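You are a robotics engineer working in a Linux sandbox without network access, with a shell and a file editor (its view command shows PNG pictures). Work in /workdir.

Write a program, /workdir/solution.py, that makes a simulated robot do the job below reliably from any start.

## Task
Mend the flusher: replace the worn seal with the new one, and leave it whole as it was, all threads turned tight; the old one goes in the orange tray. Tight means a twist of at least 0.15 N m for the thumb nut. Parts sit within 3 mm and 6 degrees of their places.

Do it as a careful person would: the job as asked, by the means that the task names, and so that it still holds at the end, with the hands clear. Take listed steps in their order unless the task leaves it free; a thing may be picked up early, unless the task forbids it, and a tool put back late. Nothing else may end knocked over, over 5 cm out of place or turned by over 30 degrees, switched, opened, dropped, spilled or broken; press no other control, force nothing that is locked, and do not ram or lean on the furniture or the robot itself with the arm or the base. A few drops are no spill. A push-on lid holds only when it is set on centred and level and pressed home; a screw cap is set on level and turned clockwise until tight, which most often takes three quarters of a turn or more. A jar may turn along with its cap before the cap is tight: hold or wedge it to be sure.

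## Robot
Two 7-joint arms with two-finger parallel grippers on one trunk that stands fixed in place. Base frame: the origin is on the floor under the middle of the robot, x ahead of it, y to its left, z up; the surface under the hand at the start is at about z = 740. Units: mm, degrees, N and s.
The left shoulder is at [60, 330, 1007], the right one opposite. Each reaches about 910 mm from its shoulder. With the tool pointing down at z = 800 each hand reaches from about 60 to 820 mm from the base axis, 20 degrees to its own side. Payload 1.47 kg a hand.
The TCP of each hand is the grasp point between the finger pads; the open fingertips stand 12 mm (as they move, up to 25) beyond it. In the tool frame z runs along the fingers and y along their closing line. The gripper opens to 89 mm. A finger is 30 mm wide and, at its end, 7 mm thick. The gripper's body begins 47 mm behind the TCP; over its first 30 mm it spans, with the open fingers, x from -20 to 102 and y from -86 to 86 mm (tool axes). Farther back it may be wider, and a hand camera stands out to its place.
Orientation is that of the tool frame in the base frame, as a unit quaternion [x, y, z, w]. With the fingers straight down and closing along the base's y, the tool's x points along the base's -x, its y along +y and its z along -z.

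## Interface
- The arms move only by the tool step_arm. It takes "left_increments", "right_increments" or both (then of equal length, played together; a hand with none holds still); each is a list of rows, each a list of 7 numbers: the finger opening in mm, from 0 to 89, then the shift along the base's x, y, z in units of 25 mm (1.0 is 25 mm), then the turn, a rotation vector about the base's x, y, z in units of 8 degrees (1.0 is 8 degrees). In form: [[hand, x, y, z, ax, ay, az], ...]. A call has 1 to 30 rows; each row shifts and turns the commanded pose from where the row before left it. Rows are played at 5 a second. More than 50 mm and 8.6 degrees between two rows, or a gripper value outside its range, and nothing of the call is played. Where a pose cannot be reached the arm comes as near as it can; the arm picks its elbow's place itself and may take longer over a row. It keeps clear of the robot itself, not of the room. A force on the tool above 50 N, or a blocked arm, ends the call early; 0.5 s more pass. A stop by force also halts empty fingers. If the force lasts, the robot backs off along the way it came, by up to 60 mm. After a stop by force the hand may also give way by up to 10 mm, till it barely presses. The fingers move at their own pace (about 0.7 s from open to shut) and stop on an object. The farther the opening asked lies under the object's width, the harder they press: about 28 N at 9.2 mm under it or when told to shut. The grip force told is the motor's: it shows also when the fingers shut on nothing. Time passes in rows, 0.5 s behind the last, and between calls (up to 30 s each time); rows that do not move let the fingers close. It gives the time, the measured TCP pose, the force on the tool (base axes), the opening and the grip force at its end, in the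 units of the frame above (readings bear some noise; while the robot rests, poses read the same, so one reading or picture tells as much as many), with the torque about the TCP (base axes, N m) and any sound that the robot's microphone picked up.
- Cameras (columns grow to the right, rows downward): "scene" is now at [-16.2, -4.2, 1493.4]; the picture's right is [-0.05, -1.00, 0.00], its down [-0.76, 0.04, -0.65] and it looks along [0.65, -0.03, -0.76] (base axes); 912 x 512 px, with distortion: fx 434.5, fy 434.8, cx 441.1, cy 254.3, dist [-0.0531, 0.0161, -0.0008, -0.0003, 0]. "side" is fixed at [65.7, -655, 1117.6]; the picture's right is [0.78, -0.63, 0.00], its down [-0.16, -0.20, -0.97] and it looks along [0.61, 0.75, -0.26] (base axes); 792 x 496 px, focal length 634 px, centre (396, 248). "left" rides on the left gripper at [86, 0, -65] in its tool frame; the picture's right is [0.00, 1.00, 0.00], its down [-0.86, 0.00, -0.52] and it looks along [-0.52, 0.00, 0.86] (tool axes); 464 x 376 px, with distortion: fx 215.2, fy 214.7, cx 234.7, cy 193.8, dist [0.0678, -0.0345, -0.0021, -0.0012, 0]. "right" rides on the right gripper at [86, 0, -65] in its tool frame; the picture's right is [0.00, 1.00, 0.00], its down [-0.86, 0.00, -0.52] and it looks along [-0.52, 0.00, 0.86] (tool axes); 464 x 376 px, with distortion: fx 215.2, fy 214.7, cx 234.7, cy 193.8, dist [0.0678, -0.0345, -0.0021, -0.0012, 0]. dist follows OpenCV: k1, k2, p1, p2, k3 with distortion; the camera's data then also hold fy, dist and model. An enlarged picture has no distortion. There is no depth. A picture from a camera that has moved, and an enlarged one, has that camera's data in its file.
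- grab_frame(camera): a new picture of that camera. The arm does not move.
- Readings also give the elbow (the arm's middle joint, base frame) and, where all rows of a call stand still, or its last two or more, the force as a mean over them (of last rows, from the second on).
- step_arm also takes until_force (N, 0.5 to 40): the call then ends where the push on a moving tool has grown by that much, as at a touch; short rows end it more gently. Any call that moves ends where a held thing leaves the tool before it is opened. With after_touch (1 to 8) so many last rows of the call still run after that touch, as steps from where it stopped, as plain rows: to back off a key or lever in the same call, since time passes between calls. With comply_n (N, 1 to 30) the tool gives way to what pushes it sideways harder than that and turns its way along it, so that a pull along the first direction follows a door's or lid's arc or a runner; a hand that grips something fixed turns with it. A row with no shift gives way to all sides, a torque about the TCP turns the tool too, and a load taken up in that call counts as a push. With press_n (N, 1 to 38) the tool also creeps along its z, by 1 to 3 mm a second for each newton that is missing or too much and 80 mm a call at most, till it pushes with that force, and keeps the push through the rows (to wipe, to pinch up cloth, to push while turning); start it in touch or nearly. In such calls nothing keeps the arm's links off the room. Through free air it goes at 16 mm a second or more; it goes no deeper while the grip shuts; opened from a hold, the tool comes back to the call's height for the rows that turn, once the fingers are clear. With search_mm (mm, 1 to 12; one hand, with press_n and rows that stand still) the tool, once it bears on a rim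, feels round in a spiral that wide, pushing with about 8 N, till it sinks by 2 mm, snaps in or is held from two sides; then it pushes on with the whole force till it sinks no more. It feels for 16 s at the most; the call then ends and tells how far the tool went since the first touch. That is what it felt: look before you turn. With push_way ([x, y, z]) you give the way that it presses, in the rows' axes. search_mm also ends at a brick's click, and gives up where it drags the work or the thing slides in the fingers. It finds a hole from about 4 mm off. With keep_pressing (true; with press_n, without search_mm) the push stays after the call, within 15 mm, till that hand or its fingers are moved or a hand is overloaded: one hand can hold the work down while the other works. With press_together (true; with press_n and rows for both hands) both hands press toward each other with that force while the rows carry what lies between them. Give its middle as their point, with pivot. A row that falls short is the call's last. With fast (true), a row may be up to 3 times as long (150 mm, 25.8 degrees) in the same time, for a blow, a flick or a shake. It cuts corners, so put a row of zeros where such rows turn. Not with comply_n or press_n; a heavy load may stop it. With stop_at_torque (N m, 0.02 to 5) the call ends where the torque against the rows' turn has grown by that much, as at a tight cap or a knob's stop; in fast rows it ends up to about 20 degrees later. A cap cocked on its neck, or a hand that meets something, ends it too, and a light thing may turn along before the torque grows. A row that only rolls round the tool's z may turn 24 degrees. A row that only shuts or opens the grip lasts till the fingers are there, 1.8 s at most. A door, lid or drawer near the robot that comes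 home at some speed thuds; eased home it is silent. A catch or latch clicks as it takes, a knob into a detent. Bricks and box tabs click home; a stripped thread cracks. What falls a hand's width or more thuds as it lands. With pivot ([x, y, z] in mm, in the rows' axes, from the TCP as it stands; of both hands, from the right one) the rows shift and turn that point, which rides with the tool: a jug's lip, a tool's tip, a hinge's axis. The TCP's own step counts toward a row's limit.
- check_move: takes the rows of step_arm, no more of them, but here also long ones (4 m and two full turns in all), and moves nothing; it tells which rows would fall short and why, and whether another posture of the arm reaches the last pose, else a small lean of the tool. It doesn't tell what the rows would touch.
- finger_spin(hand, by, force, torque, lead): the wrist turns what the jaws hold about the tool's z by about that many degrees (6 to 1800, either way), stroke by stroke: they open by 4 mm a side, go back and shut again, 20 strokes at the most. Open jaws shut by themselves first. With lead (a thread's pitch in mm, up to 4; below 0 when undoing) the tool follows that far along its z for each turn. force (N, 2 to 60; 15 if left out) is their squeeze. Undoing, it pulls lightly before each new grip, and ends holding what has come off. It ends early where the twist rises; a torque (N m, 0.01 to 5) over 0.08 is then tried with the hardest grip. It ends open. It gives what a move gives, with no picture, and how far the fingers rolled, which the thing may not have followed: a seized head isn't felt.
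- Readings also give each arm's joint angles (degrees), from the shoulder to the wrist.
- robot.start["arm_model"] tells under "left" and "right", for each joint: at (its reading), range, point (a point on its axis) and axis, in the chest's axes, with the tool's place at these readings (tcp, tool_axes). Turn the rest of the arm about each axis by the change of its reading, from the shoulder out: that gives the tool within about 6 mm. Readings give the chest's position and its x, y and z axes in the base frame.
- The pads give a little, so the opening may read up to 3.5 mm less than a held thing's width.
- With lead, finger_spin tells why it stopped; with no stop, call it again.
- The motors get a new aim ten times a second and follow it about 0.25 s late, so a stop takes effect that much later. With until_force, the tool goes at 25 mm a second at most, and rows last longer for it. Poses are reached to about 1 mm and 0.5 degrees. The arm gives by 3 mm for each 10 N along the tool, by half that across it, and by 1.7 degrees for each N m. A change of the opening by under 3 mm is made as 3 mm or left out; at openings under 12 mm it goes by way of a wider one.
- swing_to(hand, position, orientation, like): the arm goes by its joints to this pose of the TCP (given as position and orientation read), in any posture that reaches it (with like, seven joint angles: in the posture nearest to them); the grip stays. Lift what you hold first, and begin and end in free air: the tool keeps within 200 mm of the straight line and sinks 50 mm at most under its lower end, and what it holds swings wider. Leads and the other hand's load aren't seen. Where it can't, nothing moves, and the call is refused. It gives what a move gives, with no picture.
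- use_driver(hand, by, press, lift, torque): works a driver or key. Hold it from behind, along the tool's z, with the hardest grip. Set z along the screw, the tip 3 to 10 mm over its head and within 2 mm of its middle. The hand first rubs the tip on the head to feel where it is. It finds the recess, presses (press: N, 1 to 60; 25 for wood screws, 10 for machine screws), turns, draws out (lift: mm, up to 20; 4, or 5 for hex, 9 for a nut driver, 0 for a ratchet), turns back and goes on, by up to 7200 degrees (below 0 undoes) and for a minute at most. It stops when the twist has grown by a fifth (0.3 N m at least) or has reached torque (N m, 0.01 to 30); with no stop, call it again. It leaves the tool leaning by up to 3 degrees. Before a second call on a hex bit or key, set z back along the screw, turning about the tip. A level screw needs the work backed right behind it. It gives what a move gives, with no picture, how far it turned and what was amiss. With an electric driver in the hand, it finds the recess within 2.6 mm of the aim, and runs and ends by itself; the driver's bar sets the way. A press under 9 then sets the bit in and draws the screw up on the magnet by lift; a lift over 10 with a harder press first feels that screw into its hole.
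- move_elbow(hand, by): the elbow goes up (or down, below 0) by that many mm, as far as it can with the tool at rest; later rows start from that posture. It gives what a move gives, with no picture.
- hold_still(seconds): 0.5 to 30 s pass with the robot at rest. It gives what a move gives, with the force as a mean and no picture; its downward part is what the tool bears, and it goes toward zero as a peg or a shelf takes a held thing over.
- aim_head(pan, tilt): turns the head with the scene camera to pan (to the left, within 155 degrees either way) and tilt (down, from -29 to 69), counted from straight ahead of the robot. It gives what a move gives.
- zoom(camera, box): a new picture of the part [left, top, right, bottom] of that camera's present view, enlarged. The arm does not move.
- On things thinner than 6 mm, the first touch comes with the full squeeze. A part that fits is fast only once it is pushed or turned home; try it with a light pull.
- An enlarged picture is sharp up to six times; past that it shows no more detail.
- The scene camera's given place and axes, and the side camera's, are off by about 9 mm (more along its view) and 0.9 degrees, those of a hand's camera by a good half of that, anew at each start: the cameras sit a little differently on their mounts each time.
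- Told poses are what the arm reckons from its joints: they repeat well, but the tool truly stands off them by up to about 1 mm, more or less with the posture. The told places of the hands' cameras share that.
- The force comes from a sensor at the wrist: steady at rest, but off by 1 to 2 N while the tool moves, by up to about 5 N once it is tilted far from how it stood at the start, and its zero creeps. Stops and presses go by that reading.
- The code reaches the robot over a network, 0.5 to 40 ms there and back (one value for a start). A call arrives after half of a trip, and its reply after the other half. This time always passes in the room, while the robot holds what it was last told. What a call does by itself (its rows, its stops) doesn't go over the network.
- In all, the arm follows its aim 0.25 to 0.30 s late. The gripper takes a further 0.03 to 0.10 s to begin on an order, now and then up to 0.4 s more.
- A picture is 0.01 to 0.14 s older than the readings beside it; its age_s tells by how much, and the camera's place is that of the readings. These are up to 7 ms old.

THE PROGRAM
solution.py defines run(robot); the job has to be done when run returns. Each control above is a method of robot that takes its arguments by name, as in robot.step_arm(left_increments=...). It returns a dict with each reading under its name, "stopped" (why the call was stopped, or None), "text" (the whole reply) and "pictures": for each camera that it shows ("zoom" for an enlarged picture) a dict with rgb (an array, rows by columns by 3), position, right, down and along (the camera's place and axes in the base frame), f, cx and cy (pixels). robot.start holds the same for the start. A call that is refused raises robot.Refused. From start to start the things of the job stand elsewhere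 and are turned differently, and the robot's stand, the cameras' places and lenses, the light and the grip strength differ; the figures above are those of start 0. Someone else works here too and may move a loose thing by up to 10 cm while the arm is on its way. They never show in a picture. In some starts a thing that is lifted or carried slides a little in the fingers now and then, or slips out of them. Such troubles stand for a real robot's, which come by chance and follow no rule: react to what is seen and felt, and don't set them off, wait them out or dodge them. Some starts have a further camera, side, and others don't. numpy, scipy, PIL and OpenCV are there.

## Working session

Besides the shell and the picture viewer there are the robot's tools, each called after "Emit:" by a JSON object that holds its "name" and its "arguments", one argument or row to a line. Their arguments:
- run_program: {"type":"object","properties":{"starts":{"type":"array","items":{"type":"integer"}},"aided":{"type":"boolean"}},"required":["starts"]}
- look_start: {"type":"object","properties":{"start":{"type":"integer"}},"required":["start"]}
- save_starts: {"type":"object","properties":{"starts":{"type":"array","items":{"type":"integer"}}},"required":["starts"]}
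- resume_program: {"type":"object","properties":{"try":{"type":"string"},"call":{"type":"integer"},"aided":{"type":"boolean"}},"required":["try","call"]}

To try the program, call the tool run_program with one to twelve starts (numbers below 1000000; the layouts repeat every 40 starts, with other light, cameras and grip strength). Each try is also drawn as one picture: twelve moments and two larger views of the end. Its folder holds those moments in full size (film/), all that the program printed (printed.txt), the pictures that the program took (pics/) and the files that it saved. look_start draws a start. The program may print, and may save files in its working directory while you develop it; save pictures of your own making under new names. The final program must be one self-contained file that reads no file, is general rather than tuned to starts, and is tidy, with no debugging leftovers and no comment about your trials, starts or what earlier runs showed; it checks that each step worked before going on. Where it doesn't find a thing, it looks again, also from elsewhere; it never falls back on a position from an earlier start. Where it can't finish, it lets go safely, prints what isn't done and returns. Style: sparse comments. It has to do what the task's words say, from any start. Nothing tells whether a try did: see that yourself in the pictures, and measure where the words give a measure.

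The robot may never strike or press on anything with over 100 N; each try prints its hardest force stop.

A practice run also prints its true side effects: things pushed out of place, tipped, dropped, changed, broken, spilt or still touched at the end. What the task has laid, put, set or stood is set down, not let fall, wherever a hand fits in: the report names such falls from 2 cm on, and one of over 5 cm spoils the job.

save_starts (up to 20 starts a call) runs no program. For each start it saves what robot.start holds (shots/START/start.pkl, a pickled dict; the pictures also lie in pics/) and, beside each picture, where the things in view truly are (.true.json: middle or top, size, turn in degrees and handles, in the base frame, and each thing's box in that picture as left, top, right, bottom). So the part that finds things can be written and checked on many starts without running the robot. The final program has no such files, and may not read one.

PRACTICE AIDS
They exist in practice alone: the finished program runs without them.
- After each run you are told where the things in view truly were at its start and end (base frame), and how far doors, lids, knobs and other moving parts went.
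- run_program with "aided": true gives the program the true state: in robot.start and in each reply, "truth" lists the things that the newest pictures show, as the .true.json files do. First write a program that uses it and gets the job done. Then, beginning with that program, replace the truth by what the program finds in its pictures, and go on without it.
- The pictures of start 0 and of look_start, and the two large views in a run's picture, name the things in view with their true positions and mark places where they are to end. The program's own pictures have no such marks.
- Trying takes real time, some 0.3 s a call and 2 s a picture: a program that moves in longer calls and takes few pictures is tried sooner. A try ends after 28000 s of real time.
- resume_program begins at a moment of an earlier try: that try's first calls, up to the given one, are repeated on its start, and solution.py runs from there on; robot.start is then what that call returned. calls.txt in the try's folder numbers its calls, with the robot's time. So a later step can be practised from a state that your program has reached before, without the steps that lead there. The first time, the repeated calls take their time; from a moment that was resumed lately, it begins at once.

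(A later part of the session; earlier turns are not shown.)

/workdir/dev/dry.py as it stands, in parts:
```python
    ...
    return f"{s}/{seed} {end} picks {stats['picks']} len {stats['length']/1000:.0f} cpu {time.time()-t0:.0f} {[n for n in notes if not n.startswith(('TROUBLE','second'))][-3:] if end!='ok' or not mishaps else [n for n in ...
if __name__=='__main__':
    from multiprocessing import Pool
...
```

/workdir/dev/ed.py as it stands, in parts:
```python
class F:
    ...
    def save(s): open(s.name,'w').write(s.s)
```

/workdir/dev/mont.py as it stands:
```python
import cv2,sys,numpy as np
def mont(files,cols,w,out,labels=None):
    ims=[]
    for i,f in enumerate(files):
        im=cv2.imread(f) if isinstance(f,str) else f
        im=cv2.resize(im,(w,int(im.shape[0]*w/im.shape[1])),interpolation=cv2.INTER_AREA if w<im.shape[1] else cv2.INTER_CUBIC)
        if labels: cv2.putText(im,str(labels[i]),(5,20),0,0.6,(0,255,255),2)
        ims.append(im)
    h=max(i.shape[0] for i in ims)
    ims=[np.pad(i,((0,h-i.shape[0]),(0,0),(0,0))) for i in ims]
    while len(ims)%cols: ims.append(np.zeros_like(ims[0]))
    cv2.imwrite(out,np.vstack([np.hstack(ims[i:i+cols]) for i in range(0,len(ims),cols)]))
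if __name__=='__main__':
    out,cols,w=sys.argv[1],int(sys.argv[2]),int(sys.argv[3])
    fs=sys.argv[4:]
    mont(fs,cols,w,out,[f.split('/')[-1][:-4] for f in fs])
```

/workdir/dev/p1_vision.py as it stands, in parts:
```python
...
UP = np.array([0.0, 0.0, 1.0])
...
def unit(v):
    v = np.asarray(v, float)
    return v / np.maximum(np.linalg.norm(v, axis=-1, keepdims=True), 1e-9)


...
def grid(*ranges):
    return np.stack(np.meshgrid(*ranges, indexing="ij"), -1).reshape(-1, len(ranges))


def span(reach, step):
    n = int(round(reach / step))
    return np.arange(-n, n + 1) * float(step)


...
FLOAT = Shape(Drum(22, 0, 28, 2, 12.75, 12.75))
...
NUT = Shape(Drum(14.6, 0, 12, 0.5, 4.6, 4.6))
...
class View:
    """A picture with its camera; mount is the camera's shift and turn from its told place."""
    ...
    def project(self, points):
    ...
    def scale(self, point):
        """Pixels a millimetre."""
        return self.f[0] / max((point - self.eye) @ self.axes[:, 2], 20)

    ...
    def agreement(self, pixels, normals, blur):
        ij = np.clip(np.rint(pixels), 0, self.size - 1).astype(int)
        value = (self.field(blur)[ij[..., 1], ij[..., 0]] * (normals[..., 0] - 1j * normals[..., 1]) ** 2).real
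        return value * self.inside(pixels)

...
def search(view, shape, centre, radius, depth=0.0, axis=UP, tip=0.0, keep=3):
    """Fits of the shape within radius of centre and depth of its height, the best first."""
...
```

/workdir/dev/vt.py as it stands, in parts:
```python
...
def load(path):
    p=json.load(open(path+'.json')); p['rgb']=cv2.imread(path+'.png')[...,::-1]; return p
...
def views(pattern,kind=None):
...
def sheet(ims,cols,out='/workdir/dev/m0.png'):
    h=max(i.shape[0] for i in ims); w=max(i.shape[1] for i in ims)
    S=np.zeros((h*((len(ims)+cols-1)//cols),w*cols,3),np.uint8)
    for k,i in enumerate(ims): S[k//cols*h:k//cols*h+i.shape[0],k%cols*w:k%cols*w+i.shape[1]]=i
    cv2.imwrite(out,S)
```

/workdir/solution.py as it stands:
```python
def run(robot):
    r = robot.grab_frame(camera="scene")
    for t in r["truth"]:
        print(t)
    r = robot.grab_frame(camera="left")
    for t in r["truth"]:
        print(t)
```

Emit:
{"name": "resume_program", "arguments": {
  "try": "052_start302",
  "call": 308,
  "aided": true
}}

```text
start 302: the program ran to its end; ended at 624 s after 2 calls; force stops 0; side effects: none; picture: runs/053_start302/film.png
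truly, at the start (base frame, mm): valve seat middle [707.0, 189.0, 813.0], turned -131.0 degrees; new seal middle [716.0, 432.0, 757.0], turned -89.0 degrees; valve cage middle [707.0, 189.0, 816.0], turned -131.0 degrees; thumb nut middle [707.0, 189.0, 864.0], turned -131.0 degrees; rod cap middle [707.0, 189.0, 884.0], turned -131.0 degrees; worn seal middle [707.0, 189.0, 793.0], turned -131.0 degrees; orange tray top [710.0, -184.0, 744.0], turned -115.0 degrees
truly, at the end (base frame, mm): valve seat middle [707.0, 189.0, 813.0], turned -131.0 degrees; new seal middle [707.0, 188.0, 793.0], turned -91.0 degrees; lift tube middle [707.0, 188.0, 823.0], turned -130.0 degrees; valve cage middle [706.0, 188.0, 816.0], turned -131.0 degrees; thumb nut middle [571.0, 192.0, 746.0], turned -66.0 degrees; rod cap middle [591.0, 51.0, 749.0], turned -146.0 degrees; worn seal middle [710.0, -182.0, 747.0], turned -156.0 degrees; orange tray top [711.0, -184.0, 744.0], turned -115.0 degrees; flusher leaflet middle [914.0, 177.0, 873.0], turned -86.0 degrees; spares tray middle [716.0, 432.0, 749.0], turned -89.0 degrees; scrap tray middle [711.0, -184.0, 752.0], turned -115.0 degrees
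truly, parts that move: green mailer left outer wall turns from 90 (shut) to 0 (open) degrees: -0 at the start, -0 to -0 on the way, -0 at the end; green mailer left front ear turns from 90 (shut) to 0 (open) degrees: -0 at the start, -0 to -0 on the way, -0 at the end; green mailer left inner wall turns from 90 (shut) to 0 (open) degrees: 0 at the start, 0 to 0 on the way, 0 at the end; green mailer front wall turns from 90 (shut) to 0 (open) degrees: 0 at the start, 0 to 0 on the way, 0 at the end
, 'yaw': -131.0, 'tilt': 0, 'foot_top_z': [775.0, 858.0]}
{'name': 'thumb nut', 'centre': [571.0, 192.0, 746.0], 'size': [30.0, 29.0, 12.0], 'yaw': -66.0, 'tilt': 180, 'foot_top_z': [740.0, 752.0]}
{'name': 'rod cap', 'centre': [591.0, 51.0, 749.0], 'size': [22.0, 22.0, 17.0], 'yaw': -146.0, 'tilt': 0, 'foot_top_z': [740.0, 757.0]}
{'name': 'worn seal', 'centre': [710.0, -182.0, 747.0], 'size': [48.0, 46.0, 6.0], 'yaw': -156.0, 'tilt': 0, 'foot_top_z': [744.0, 750.0]}
{'name': 'orange tray', 'top': [711.0, -184.0, 744.0], 'size': [116.0, 116.0], 'yaw': -115.0}
{'name': 'flusher leaflet', 'centre': [914.0, 177.0, 873.0], 'size': [420.0, 193.0, 265.0], 'yaw': -86.0, 'tilt': 0, 'foot_top_z': [740.0, 1005.0]}
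{'name': 'spares tray', 'centre': [716.0, 432.0, 749.0], 'size': [130.0, 130.0, 18.0], 'yaw': -89.0, 'tilt': 0, 'foot_top_z': [740.0, 758.0]}
{'name': 'scrap tray', 'centre': [711.0, -184.0, 752.0], 'size': [130.0, 130.0, 25.0], 'yaw': -115.0, 'tilt': 0, 'foot_top_z': [740.0, 765.0]}
{'name': 'valve seat', 'centre': [707.0, 189.0, 813.0], 'size': [112.0, 112.0, 146.0], 'yaw': -131.0, 'tilt': 0, 'foot_top_z': [740.0, 886.0]}
{'name': 'new seal', 'centre': [707.0, 188.0, 793.0], 'size': [48.0, 46.0, 6.0], 'yaw': -91.0, 'tilt': 0, 'foot_top_z': [790.0, 796.0]}
{'name': 'lift tube', 'centre': [707.0, 188.0, 823.0], 'size': [44.0, 42.0, 54.0], 'yaw': -130.0, 'tilt': 0, 'foot_top_z': [796.0, 850.0]}
{'name': 'valve cage', 'centre': [706.0, 188.0, 816.0], 'size': [58.0, 58.0, 83.0], 'yaw': -131.0, 'tilt': 0, 'foot_top_z': [775.0, 858.0]}
{'name': 'thumb nut', 'centre': [571.0, 192.0, 746.0], 'size': [30.0, 29.0, 12.0], 'yaw': -66.0, 'tilt': 180, 'foot_top_z': [740.0, 752.0]}
{'name': 'rod cap', 'centre': [591.0, 51.0, 749.0], 'size': [22.0, 22.0, 17.0], 'yaw': -146.0, 'tilt': 0, 'foot_top_z': [740.0, 757.0]}
{'name': 'worn seal', 'centre': [710.0, -182.0, 747.0], 'size': [48.0, 46.0, 6.0], 'yaw': -156.0, 'tilt': 0, 'foot_top_z': [744.0, 750.0]}
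{'name': 'orange tray', 'top': [711.0, -184.0, 744.0], 'size': [116.0, 116.0], 'yaw': -115.0}
{'name': 'flusher leaflet', 'centre': [914.0, 177.0, 873.0], 'size': [420.0, 193.0, 265.0], 'yaw': -86.0, 'tilt': 0, 'foot_top_z': [740.0, 1005.0]}
{'name': 'spares tray', 'centre': [716.0, 432.0, 749.0], 'size': [130.0, 130.0, 18.0], 'yaw': -89.0, 'tilt': 0, 'foot_top_z': [740.0, 758.0]}
{'name': 'scrap tray', 'centre': [711.0, -184.0, 752.0], 'size': [130.0, 130.0, 25.0], 'yaw': -115.0, 'tilt': 0, 'foot_top_z': [740.0, 765.0]}
```

```bash
cd /workdir; cp dev/final_052.py solution.py; grep -E "(float|seal|nut).*tilt (1[0-9][0-9]|[89][0-9])" runs/*/log.txt | cut -c1-200; sed -n 286,325p dev/p4_job.py; ls runs/*/views.pkl | wc -l
```

```text
runs/024_start54/log.txt:[165 440s]   spot worn seal 150 1 (0.72, (0.0), ([0., 0., 1.]), 'err [ 0.9 -0.1  0. ] tilt 180')
runs/024_start54/log.txt:[181 480s]   spot worn seal 8 1 (0.83, (0.0), ([0., 0., 1.]), 'err [-0.2  0.2  0. ] tilt 180')
runs/024_start54/log.txt:[193 494s]   hold worn seal 0.62 [-0.7 -0.8 -0.4] | 0.68 [-1.3 -0.8  0. ] [1.2 1.1 0.9]  true err [-1.  -0.2 -0.2] tilt 180
runs/024_start54/log.txt:[199 503s]   spot worn seal 8 1 (0.8, (4.0), ([0., 0., 1.]), 'err [-0.4  0.1  0. ] tilt 180')
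runs/038_start96/log.txt:[254 574s]   spot float 150 12 (0.78, (-0.1), ([ 1. ,  0.3, -0. ]), 'err [-0.4  3.4 -0.1] tilt 90')
runs/038_start96/log.txt:[258 587s]   spot float 8 14 (0.85, (0.1), ([0.9, 0.3, 0. ]), 'err [-1.1  1.3  0.1] tilt 90')
runs/038_start96/log.txt:[265 598s]   hold float 0.76 [ 0.  -0.2  0.5] | 0.83 [ 0.  -0.3  0.6] [ 0.1  0.5 -0. ]  true err [ 0.   0.4 -0.4] tilt 179
runs/038_start96/log.txt:[271 605s]   spot float 8 14 (0.45, (0.0), ([0., 0., 1.]), 'err [-0.4 -0.6  0. ] tilt 180')
runs/038_start96/log.txt:[273 607s]   spot float 8 1 (0.69, (0.0), ([0., 0., 1.]), 'err [-2.   0.2  0. ] tilt 180')
runs/038_start96/log.txt:[284 620s]   hold float 0.54 [ 0.6 -0.5 -0.1] | 0.58 [ 0.8 -0.5 -0.4] [-0.   0.1  0. ]  true err [0.  0.3 0.6] tilt 180
        return fit.base if fit.score > SURE and part.shows(view, shape, fit.base, UP) else None

    def spot_part(self, view, part, near, radius, axes, floors):
        """Looks for the part at rest within radius of near; tells whether it is there, and notes how it lies."""
        others = [self.flusher] + [p.middle(p.base, p.axis) for p in self.loose()
                                   if p is not part and p.base is not None]
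        best, least = 0.0, SURE + np.interp(radius, [8, 30, 150], [-0.08, 0, 0.07])
        for axis in axes:
            lying = abs(axis[2]) < 0.7
            for floor in floors[:1] if lying and radius > 50 else floors:
                start = part.resting(at(near, floor), axis)
                for fit in search(view, part.shape, start, radius, axis=axis, tip=5.0 * lying, keep=2):
                    middle = part.middle(fit.base, fit.axis)
                    merit = fit.score * len(view.edges_of(part.shape, fit.base, fit.axis, 1.2)[0]) ** 0.3
                    if floor < FLOORS[-1] + 2 and bool(self.trays_at(middle, 70)) != (floor > TABLE + 2):
                        merit *= 0.8
                    if (merit > best and fit.score > least and all(apart(middle, p) > 14 for p in others)
                            and (radius < 50 or self.untried(middle))
                            and part.shows(view, part.shape, fit.base, fit.axis)):
                        best, part.base, part.axis = merit, fit.base, fit.axis
                        score = fit.score  #D
        log("  spot", part.name, radius, len(axes), best and (round(score, 2), round(part.floor() - TABLE, 1), part.axis, err(part.name, part.middle(part.base, part.axis) - part.shape.height / 2 * UP, part)))  #D
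        return best > 0

    def sight_part(self, arm, part):
        """Measures a loose part's place from where the hand is."""
        middle = part.middle(part.base, part.axis)
        axes = [part.axis, UP, *part.tumbles()] if part.strayed else [part.axis]
        floors = sorted({round(part.floor()), *FLOORS})
        for radius in (8, 30):
            view = arm.look(around(skin(part.shape, part.base, part.axis), radius))
            keep("part", view, name=part.name, base=part.base, axis=part.axis)  #D
            if self.spot_part(view, part, middle, radius, axes, floors):
                part.strayed = part.strayed and lean(part.axis) > 20
                if part is self.new and part.floor() > TABLE + 10:
                    self.spares = part.base
                return
        self.false_finds.append(middle)
        part.lose(middle)
        raise Lost(f"the {part.name} isn't where it was")
178
```

```bash
cd /workdir/dev; cat > und.py <<'EOF'
from vt import *
ims=[]
for run,name in (('038_start96','float'),('024_start54','worn seal'),('051_start234','new seal'),('051_start234','worn seal')):
    for v,d in views(f'/workdir/runs/{run}/views.pkl'):
        if d['kind'] in('part','hold') and d.get('name')==name:
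            im=cv2.resize(v.rgb.astype(np.uint8)[...,::-1],(400,324)); cv2.putText(im,f"{run} {d['kind']} {d['n']}",(5,18),0,0.55,(0,0,255),2); ims.append(im)
print(len(ims)); sheet(ims[:25],5)
EOF
PYTHONPATH=.:$PYTHONPATH python3 und.py; ls /workdir/runs/024_start54 /workdir/runs/024_start54/pics | tr '\n' ' '
```

```text
14
/workdir/runs/024_start54: base.pkl calls.txt film film.png log.txt pics printed.txt solution.py states.pkl trace.txt views.pkl  /workdir/runs/024_start54/pics: 000_left.json 000_left.png 000_right.json 000_right.png 000_scene.json 000_scene.png 000_side.json 000_side.png 007_scene.json 007_scene.png 013_zoom.json 013_zoom.png 017_zoom.json 017_zoom.png 020_zoom.json 020_zoom.png 022_zoom.json 022_zoom.png 024_zoom.json 024_zoom.png 034_zoom.json 034_zoom.png 041_zoom.json 041_zoom.png 045_zoom.json 045_zoom.png 046_zoom.json 046_zoom.png 117_zoom.json 117_zoom.png 124_zoom.json 124_zoom.png 127_zoom.json 127_zoom.png 128_zoom.json 128_zoom.png 138_zoom.json 138_zoom.png 144_zoom.json 144_zoom.png 147_zoom.json 147_zoom.png 148_zoom.json 148_zoom.png 158_zoom.json 158_zoom.png 164_zoom.json 164_zoom.png 167_zoom.json 167_zoom.png 168_zoom.json 168_zoom.png 178_zoom.json 178_zoom.png 184_zoom.json 184_zoom.png 186_zoom.json 186_zoom.png 187_zoom.json 187_zoom.png 199_zoom.json 199_zoom.png 207_zoom.json 207_zoom.png 209_zoom.json 209_zoom.png 211_zoom.json 211_zoom.png 213_zoom.json 213_zoom.png 216_zoom.json 216_zoom.png 226_right.json 226_right.png 228_right.json 228_right.png 229_zoom.json 229_zoom.png 235_zoom.json 235_zoom.png 236_right.json 236_right.png 244_zoom.json 244_zoom.png 245_zoom.json 245_zoom.png 247_zoom.json 247_zoom.png 255_zoom.json 255_zoom.png 256_zoom.json 256_zoom.png 257_zoom.json 257_zoom.png 267_zoom.json 267_zoom.png 268_zoom.json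 268_zoom.png 272_zoom.json 272_zoom.png 281_zoom.json 281_zoom.png 282_zoom.json 282_zoom.png 283_zoom.json 283_zoom.png 292_zoom.json 292_zoom.png 293_zoom.json 293_zoom.png 296_zoom.json 296_zoom.png 305_zoom.json 305_zoom.png 306_zoom.json 306_zoom.png 307_zoom.json 307_zoom.png 318_zoom.json 318_zoom.png 319_zoom.json 319_zoom.png 322_zoom.json 322_zoom.png 329_zoom.json 329_zoom.png 330_zoom.json 330_zoom.png 332_zoom.json 332_zoom.png 345_zoom.json 345_zoom.png 346_zoom.json 346_zoom.png 349_zoom.json 349_zoom.png 357_zoom.json 357_zoom.png 358_zoom.json 358_zoom.png 359_zoom.json 359_zoom.png 371_zoom.json 371_zoom.png 372_zoom.json 372_zoom.png 374_zoom.json 374_zoom.png 375_zoom.json 375_zoom.png 466_zoom.json 466_zoom.png 467_zoom.json 467_zoom.png 470_zoom.json 470_zoom.png 477_zoom.json 477_zoom.png 478_zoom.json 478_zoom.png 479_zoom.json 479_zoom.png 487_zoom.json 487_zoom.png 
```

View /workdir/dev/m0.png

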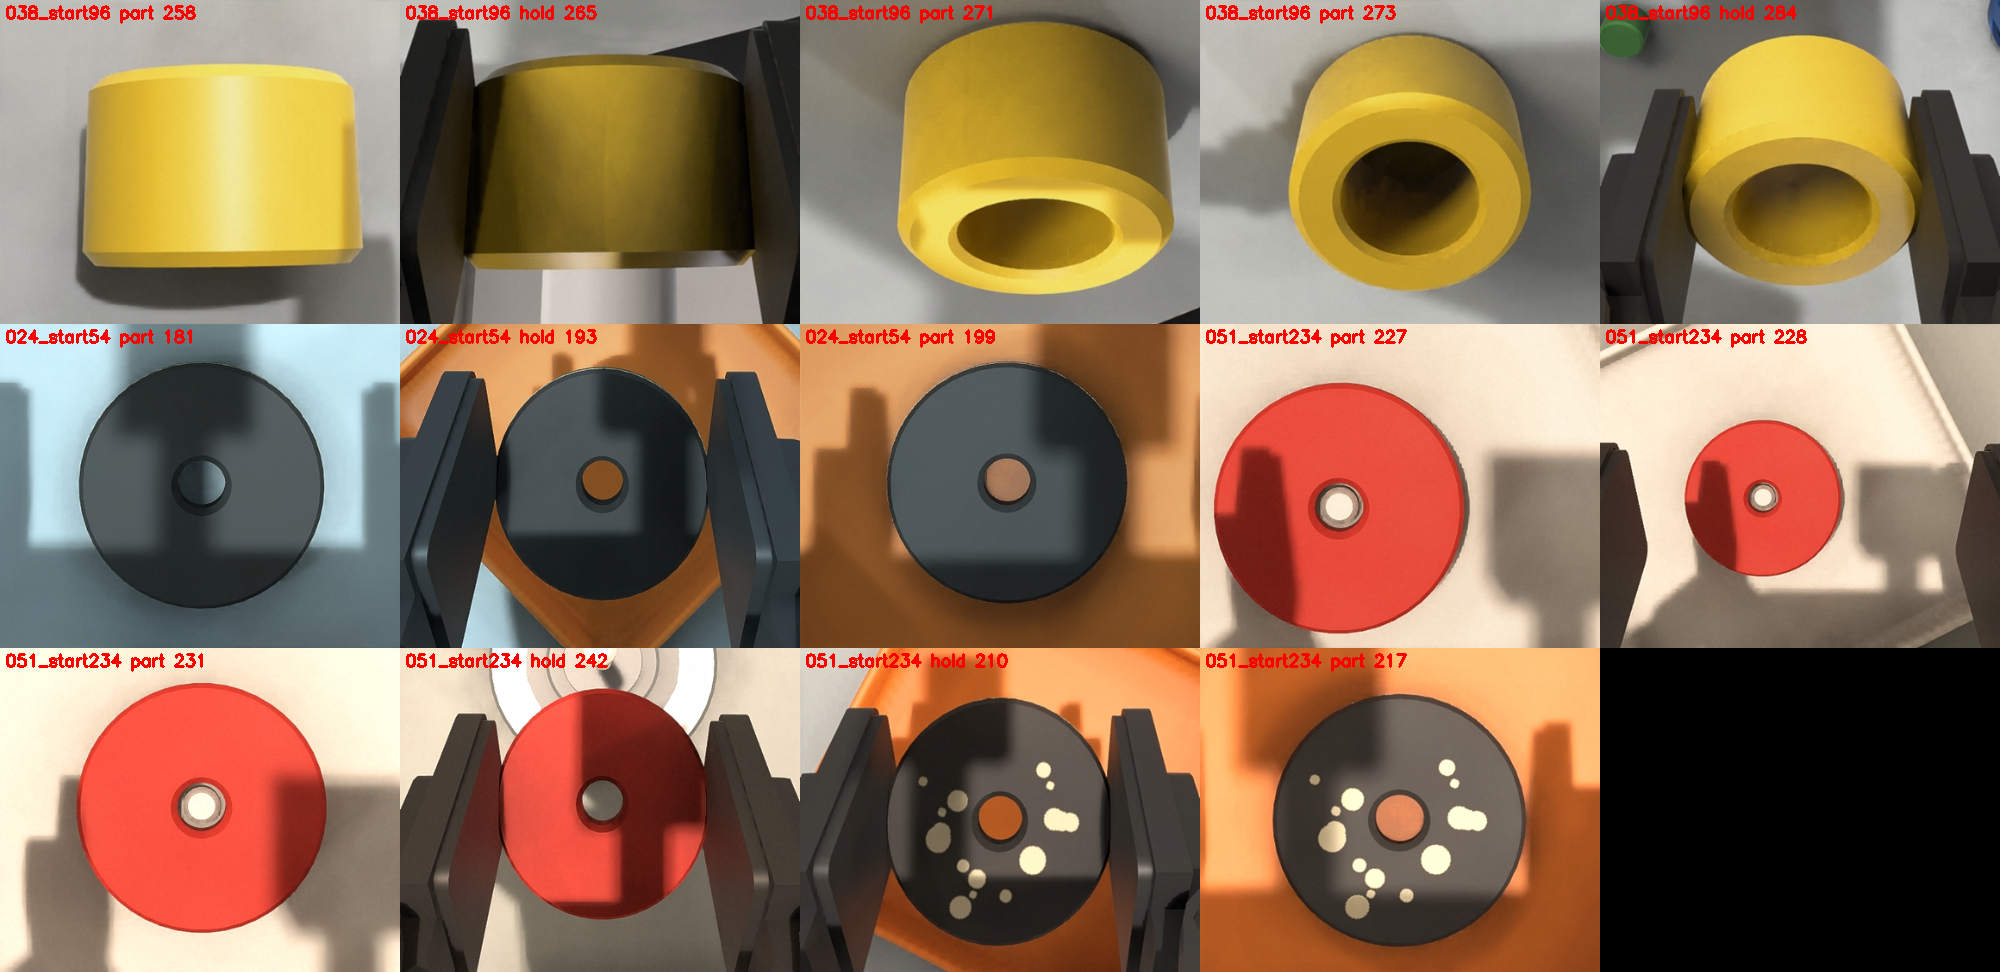

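```bash
cd /workdir/dev; cat > und.py <<'EOF'
from vt import *
ims=[]
for run,name in (('038_start96','float'),('051_start234','float'),('051_start235','float'),('051_start274','float'),('051_start234','thumb nut'),('051_start235','thumb nut')):
    for v,d in views(f'/workdir/runs/{run}/views.pkl'):
        if d['kind'] in('part','hold') and d.get('name')==name and d['n'] not in (258,265):
            im=cv2.resize(v.rgb.astype(np.uint8)[...,::-1],(464,376)); cv2.putText(im,f"{run} {d['kind']} {d['n']}",(5,18),0,0.55,(0,0,255),2); ims.append(im)
print(len(ims)); sheet(ims[:3]+ims[3:12:2]+ims[-8::2],4)
EOF
PYTHONPATH=.:$PYTHONPATH python3 und.py
```

```text
23
```

View /workdir/dev/m0.png

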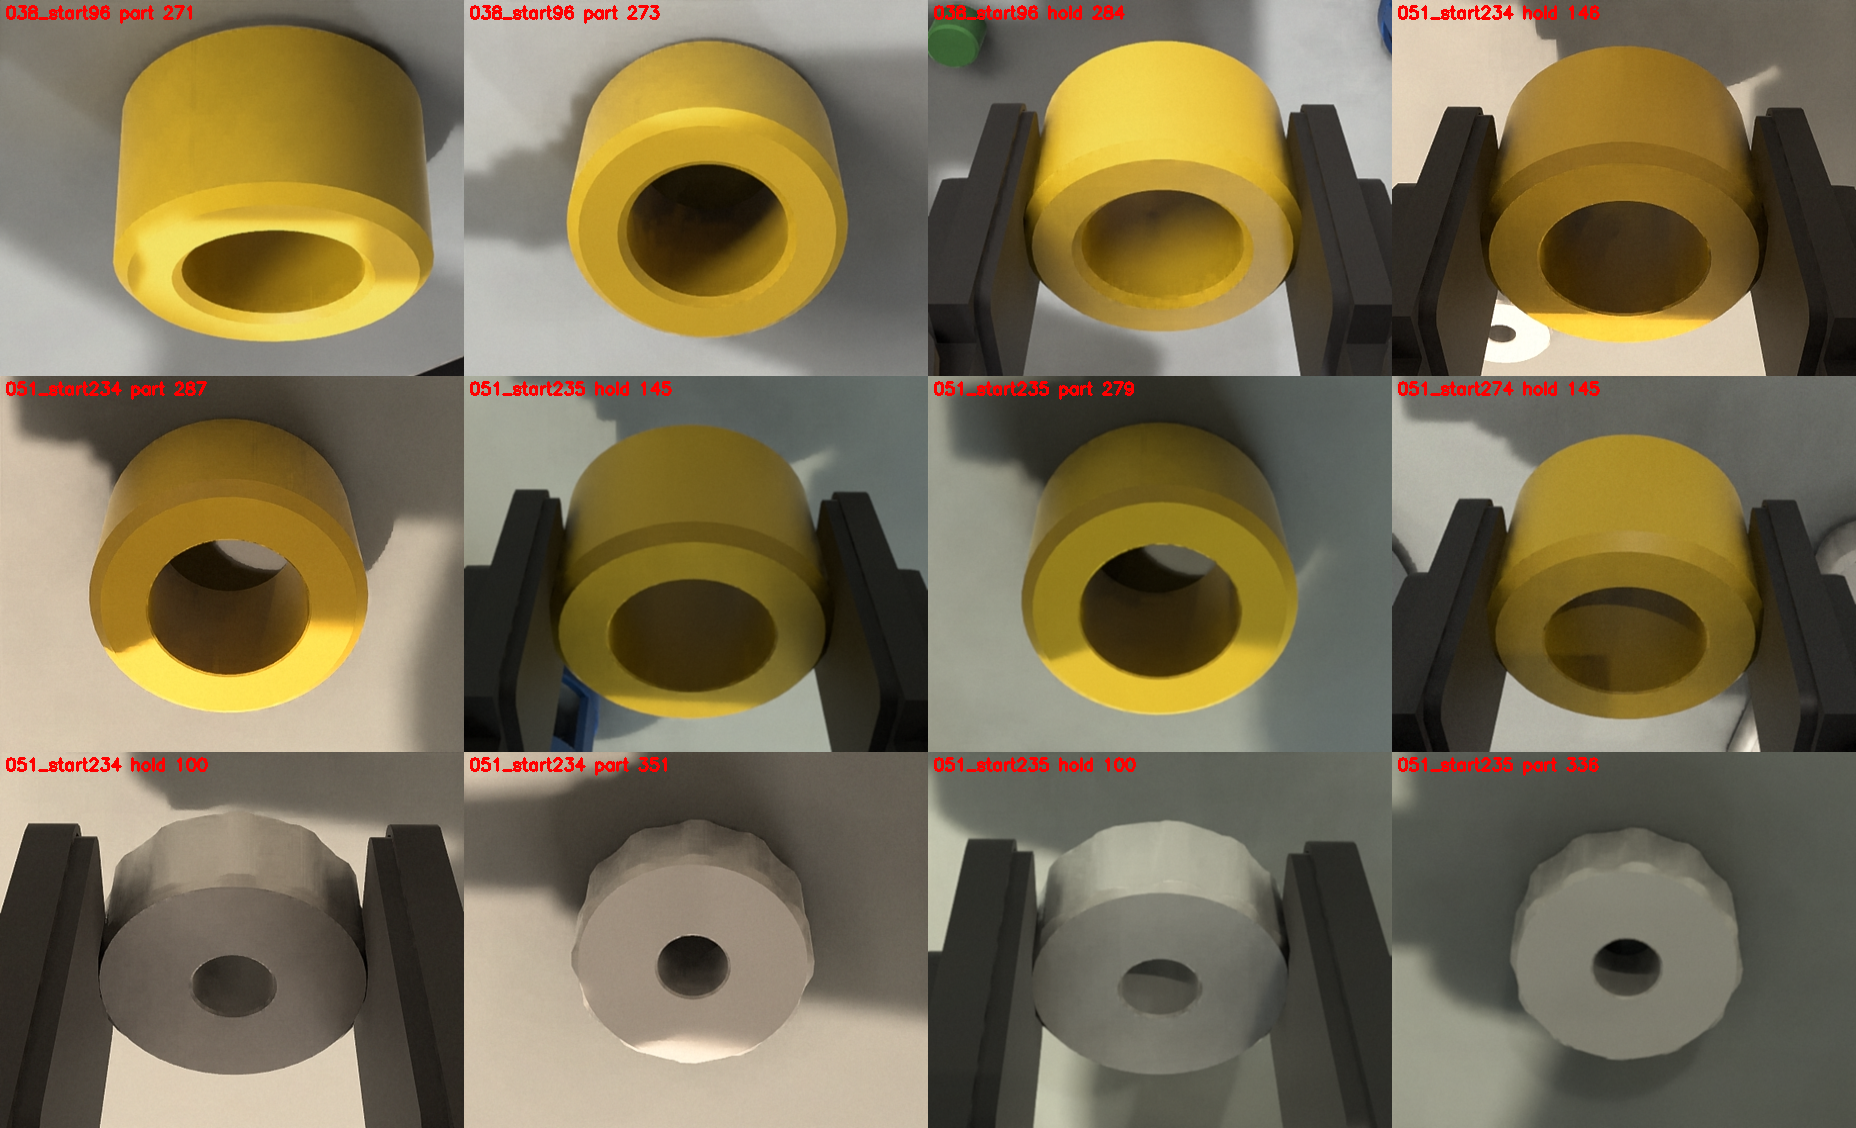

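```bash
cd /workdir/dev; cat > ev_ring.py <<'EOF'
from vt import *
from p1_vision import *
import sys,multiprocessing as mp
def ring(view, centre, radius, blur=1.0):
    a = np.linspace(0, 2*np.pi, 48, endpoint=False)
    points = centre + radius*np.column_stack([np.cos(a), np.sin(a), 0*a]) + grid(span(1.0,0.1), span(1.0,0.1), [0.0])[:, None]
    pixels = view.project(points)
    way = unit(np.roll(pixels, -1, 1) - np.roll(pixels, 1, 1))
    clear = view.agreement(pixels, np.stack([-way[...,1], way[...,0]], -1), blur)
    return np.minimum(*np.split(clear, 2, axis=1)).mean(1).max()
SH={'thumb nut':(NUT,np.arange(4.2,6.05,0.15)),'float':(FLOAT,np.arange(12.4,14.85,0.2))}
def one(f):
    out=[]
    for v,d in views(f,'part'):
        if d['name'] in SH and abs(d['axis'][2])>0.9:
            sh,rs=SH[d['name']]
            base=d['base']+(sh.height*d['axis'] if d['axis'][2]<0 else 0)
            fits=search(v,sh,base,8)
            if not fits or fits[0].score<0.3: continue
            c=fits[0].base+sh.height*UP
            out.append((d['name'],d['file'],d['n'],fits[0].score,unit(v.eye-c)[2],v.scale(c),np.array([ring(v,c,r) for r in rs])))
    return out
if __name__=='__main__':
    v=View(load('/workdir/runs/052_start302/pics/352_zoom')); f=search(v,NUT,np.array([571.,192,740]),12)[0]
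    print(SH['thumb nut'][1]); print('down nut',round(f.score,2),np.array([ring(v,f.base+12*UP,r) for r in SH['thumb nut'][1]]))
    with mp.Pool(6) as p: R=sum(p.map(one,sorted(glob.glob('/workdir/runs/*/views.pkl'))),[])
    pickle.dump(R,open('ring.pkl','wb'))
    for name in SH:
        A=np.array([r[6] for r in R if r[0]==name and r[1]!='038_start96']); print(name,len(A)); print(SH[name][1])
        for q in (5,50,95,99,100): print(q,np.percentile(A,q,axis=0))
        print('cos',np.percentile([r[4] for r in R if r[0]==name],[0,5,50,100]),'scale',np.percentile([r[5] for r in R if r[0]==name],[0,5,50,100]))
    for r in R:
        if r[1]=='038_start96' and r[0]=='float': print(r)
EOF
nproc; time PYTHONPATH=.:$PYTHONPATH OMP_NUM_THREADS=1 python3 ev_ring.py
```

```text
2
[4.2  4.35 4.5  4.65 4.8  4.95 5.1  5.25 5.4  5.55 5.7  5.85 6.  ]
down nut 0.57 [0.96 0.94 0.68 0.59 0.51 0.66 0.72 0.82 0.72 0.19 0.02 0.01 0.01]
thumb nut 271
[4.2  4.35 4.5  4.65 4.8  4.95 5.1  5.25 5.4  5.55 5.7  5.85 6.  ]
5 [ 0.91  0.94  0.9   0.64  0.34  0.06  0.01  0.01  0.01  0.   -0.   -0.01 -0.01]
50 [0.94 0.97 0.95 0.82 0.59 0.21 0.03 0.02 0.02 0.01 0.01 0.01 0.  ]
95 [0.97 0.98 0.97 0.95 0.85 0.4  0.25 0.26 0.25 0.2  0.17 0.12 0.09]
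99 [0.97 0.98 0.98 0.96 0.9  0.55 0.31 0.31 0.29 0.27 0.26 0.22 0.19]
100 [0.98 0.98 0.98 0.97 0.93 0.64 0.33 0.32 0.31 0.3  0.31 0.3  0.28]
cos [0.83 0.84 0.85 0.88] scale [7.17 7.35 7.74 9.09]
float 271
[12.4 12.6 12.8 13.  13.2 13.4 13.6 13.8 14.  14.2 14.4 14.6 14.8]
5 [ 0.81  0.88  0.85  0.54  0.26  0.02  0.   -0.01 -0.02 -0.03 -0.04 -0.07 -0.08]
50 [ 0.89  0.94  0.93  0.76  0.47  0.09  0.02  0.02  0.01  0.01  0.   -0.   -0.  ]
95 [0.94 0.96 0.96 0.93 0.7  0.26 0.23 0.2  0.18 0.14 0.1  0.06 0.02]
99 [0.95 0.97 0.97 0.95 0.81 0.32 0.29 0.26 0.25 0.21 0.15 0.11 0.06]
100 [0.95 0.98 0.98 0.96 0.81 0.41 0.53 0.61 0.61 0.46 0.25 0.19 0.19]
cos [0.46 0.81 0.84 0.95] scale [6.08 6.14 6.24 7.34]
('float', '038_start96', 271, 0.48158918810904167, np.float64(0.46327493869649616), np.float64(7.340225495803095), array([0.16, 0.15, 0.14, 0.14, 0.21, 0.39, 0.57, 0.58, 0.5 , 0.26, 0.14, 0.09, 0.1 ]))
('float', '038_start96', 273, 0.7092297729190213, np.float64(0.8237439851544925), np.float64(6.415561709200111), array([0.95, 0.96, 0.88, 0.64, 0.47, 0.53, 0.42, 0.47, 0.56, 0.48, 0.12, 0.02, 0.01]))
real	0m38.872s
user	1m5.387s
sys	0m7.410s
```

```bash
cd /workdir/dev; cat > und.py <<'EOF'
from vt import *
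R=pickle.load(open('ring.pkl','rb'))
ims=[]
for name,k in(('float',8),('thumb nut',7)):
    for r in sorted([r for r in R if r[0]==name],key=lambda r:-r[6][k])[:8 if name=='float' else 4]:
        for v,d in views(f'/workdir/runs/{r[1]}/views.pkl','part'):
            if d['n']==r[2]:
                im=cv2.resize(v.rgb.astype(np.uint8)[...,::-1],(464,376)); cv2.putText(im,f"{r[1]} {d['n']} {r[6][k]:.2f} fit {r[3]:.2f}",(5,18),0,0.55,(0,0,255),2); ims.append(im)
sheet(ims,4)
EOF
PYTHONPATH=.:$PYTHONPATH python3 und.py
```

```text
(no output)
```

View /workdir/dev/m0.png

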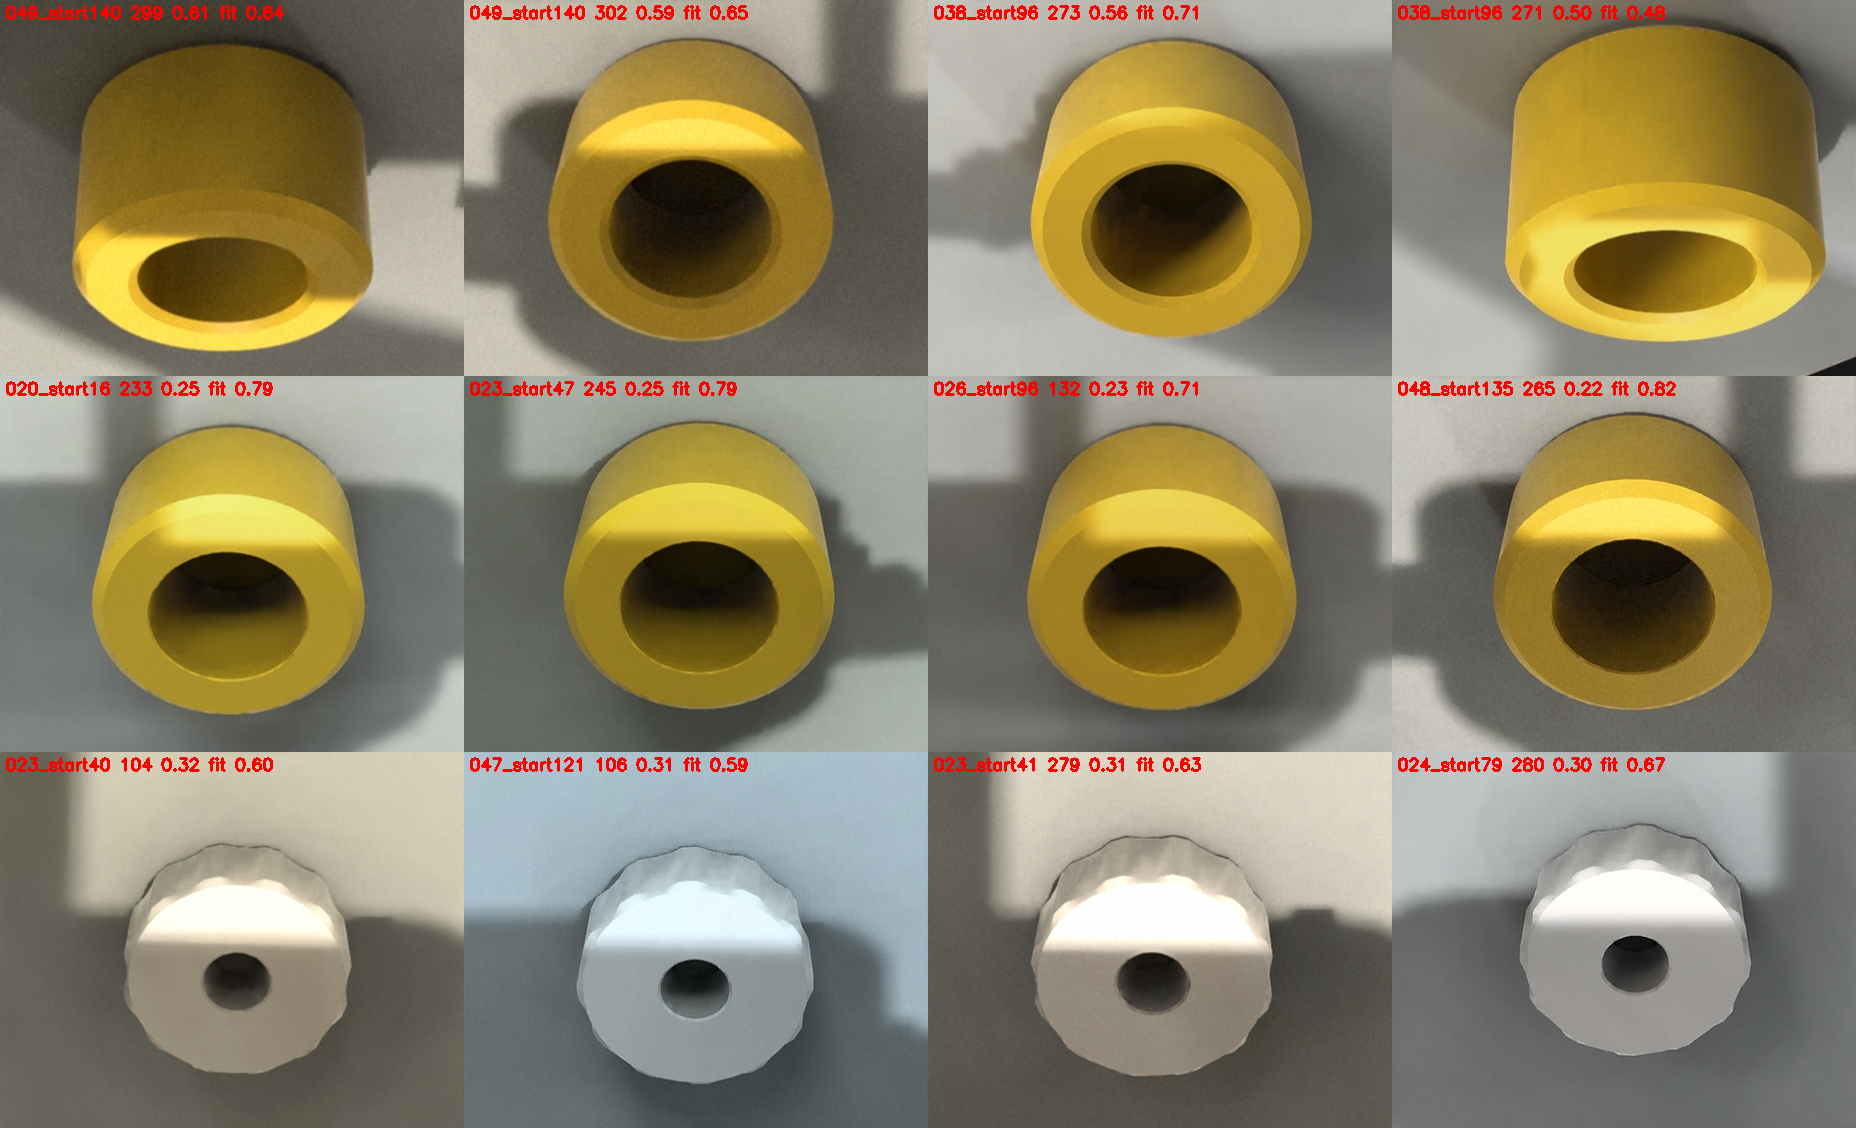

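```bash
cd /workdir/dev; cat > ev_ring.py <<'EOF'
from vt import *
from p1_vision import *
import sys,multiprocessing as mp
def ring(view, centre, radius, blur=1.0, out=0.7, reach=1.0):
    a = np.linspace(0, 2*np.pi, 48, endpoint=False)
    shifts=grid(span(reach,0.1), span(reach,0.1), [0.0])[:, None]
    clear=[]
    for r in (radius,radius+out):
        pixels = view.project(centre + r*np.column_stack([np.cos(a), np.sin(a), 0*a]) + shifts)
        way = unit(np.roll(pixels, -1, 1) - np.roll(pixels, 1, 1))
        clear.append(np.clip(view.agreement(pixels, np.stack([-way[...,1], way[...,0]], -1), blur),0,1))
    c=np.clip(clear[0]-clear[1],0,1)
    return np.minimum(*np.split(c, 2, axis=1)).mean(1).max()
SH={'thumb nut':(NUT,(5.25,5.35)),'float':(FLOAT,(13.8,14.0))}
V=[(i,b,o) for i in (0,1) for b in (1.0,1.5) for o in (0.7,1.0)]
def feats(v,c,rs): return np.array([ring(v,c,rs[i],b,o) for i,b,o in V])
def one(f):
    out=[]
    for v,d in views(f,'part'):
        if d['name'] in SH and abs(d['axis'][2])>0.9:
            sh,rs=SH[d['name']]
            base=d['base']+(sh.height*d['axis'] if d['axis'][2]<0 else 0)
            fits=search(v,sh,base,8)
            if not fits or fits[0].score<0.3: continue
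            c=fits[0].base+sh.height*UP
            out.append((d['name'],d['file'],d['n'],fits[0].score,unit(v.eye-c)[2],v.scale(c),feats(v,c,rs)))
    return out
if __name__=='__main__':
    v=View(load('/workdir/runs/052_start302/pics/352_zoom')); f=search(v,NUT,np.array([571.,192,740]),12)[0]
    print(V); print('down nut',round(f.score,2),feats(v,f.base+12*UP,SH['thumb nut'][1]))
    with mp.Pool(2) as p: R=sum(p.map(one,sorted(glob.glob('/workdir/runs/*/views.pkl'))),[])
    pickle.dump(R,open('ring.pkl','wb'))
    down=lambda r:r[0]=='float' and (r[1],r[2]) in(('038_start96',271),('038_start96',273),('049_start140',299),('049_start140',302))
    for name in SH:
        A=np.array([r[6] for r in R if r[0]==name and not down(r)]); print(name,len(A))
        for q in (50,95,100): print(q,np.percentile(A,q,axis=0))
    for r in R:
        if down(r): print(r[1:3],r[6])
EOF
time PYTHONPATH=.:$PYTHONPATH OMP_NUM_THREADS=1 python3 ev_ring.py; cd /workdir/runs; python3 -c "
from PIL import Image, ImageDraw
import glob
for r in ('309','311'):
  fs=sorted(glob.glob(f'052_start{r}/pics/*_zoom.png')); fs=fs[8:-8]
  W=Image.new('RGB',(186*11,150*((len(fs)+10)//11)))
  for i,f in enumerate(fs):
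    im=Image.open(f).convert('RGB').resize((186,150)); ImageDraw.Draw(im).text((3,3),f[-12:-9],fill=(255,0,0))
    W.paste(im,(186*(i%11),150*(i//11)))
  W.save(f'/workdir/dev/m{r}.png')
"
```

```text
[(0, 1.0, 0.7), (0, 1.0, 1.0), (0, 1.5, 0.7), (0, 1.5, 1.0), (1, 1.0, 0.7), (1, 1.0, 1.0), (1, 1.5, 0.7), (1, 1.5, 1.0)]
down nut 0.57 [0.81 0.81 0.89 0.9  0.75 0.76 0.87 0.88]
thumb nut 272
50 [0.03 0.03 0.03 0.03 0.03 0.03 0.02 0.02]
95 [0.09 0.15 0.09 0.13 0.09 0.15 0.09 0.15]
100 [0.21 0.25 0.2  0.26 0.21 0.24 0.21 0.26]
float 269
50 [0.03 0.03 0.02 0.03 0.03 0.02 0.02 0.02]
95 [0.1  0.12 0.1  0.13 0.09 0.11 0.09 0.12]
100 [0.16 0.18 0.14 0.2  0.17 0.18 0.18 0.2 ]
('038_start96', 271) [0.45 0.54 0.32 0.53 0.46 0.47 0.44 0.47]
('038_start96', 273) [0.38 0.45 0.28 0.53 0.55 0.55 0.55 0.57]
('049_start140', 299) [0.33 0.57 0.22 0.53 0.51 0.54 0.41 0.62]
('049_start140', 302) [0.41 0.41 0.38 0.5  0.52 0.46 0.53 0.52]
real	0m36.971s
user	1m4.080s
sys	0m4.931s
```

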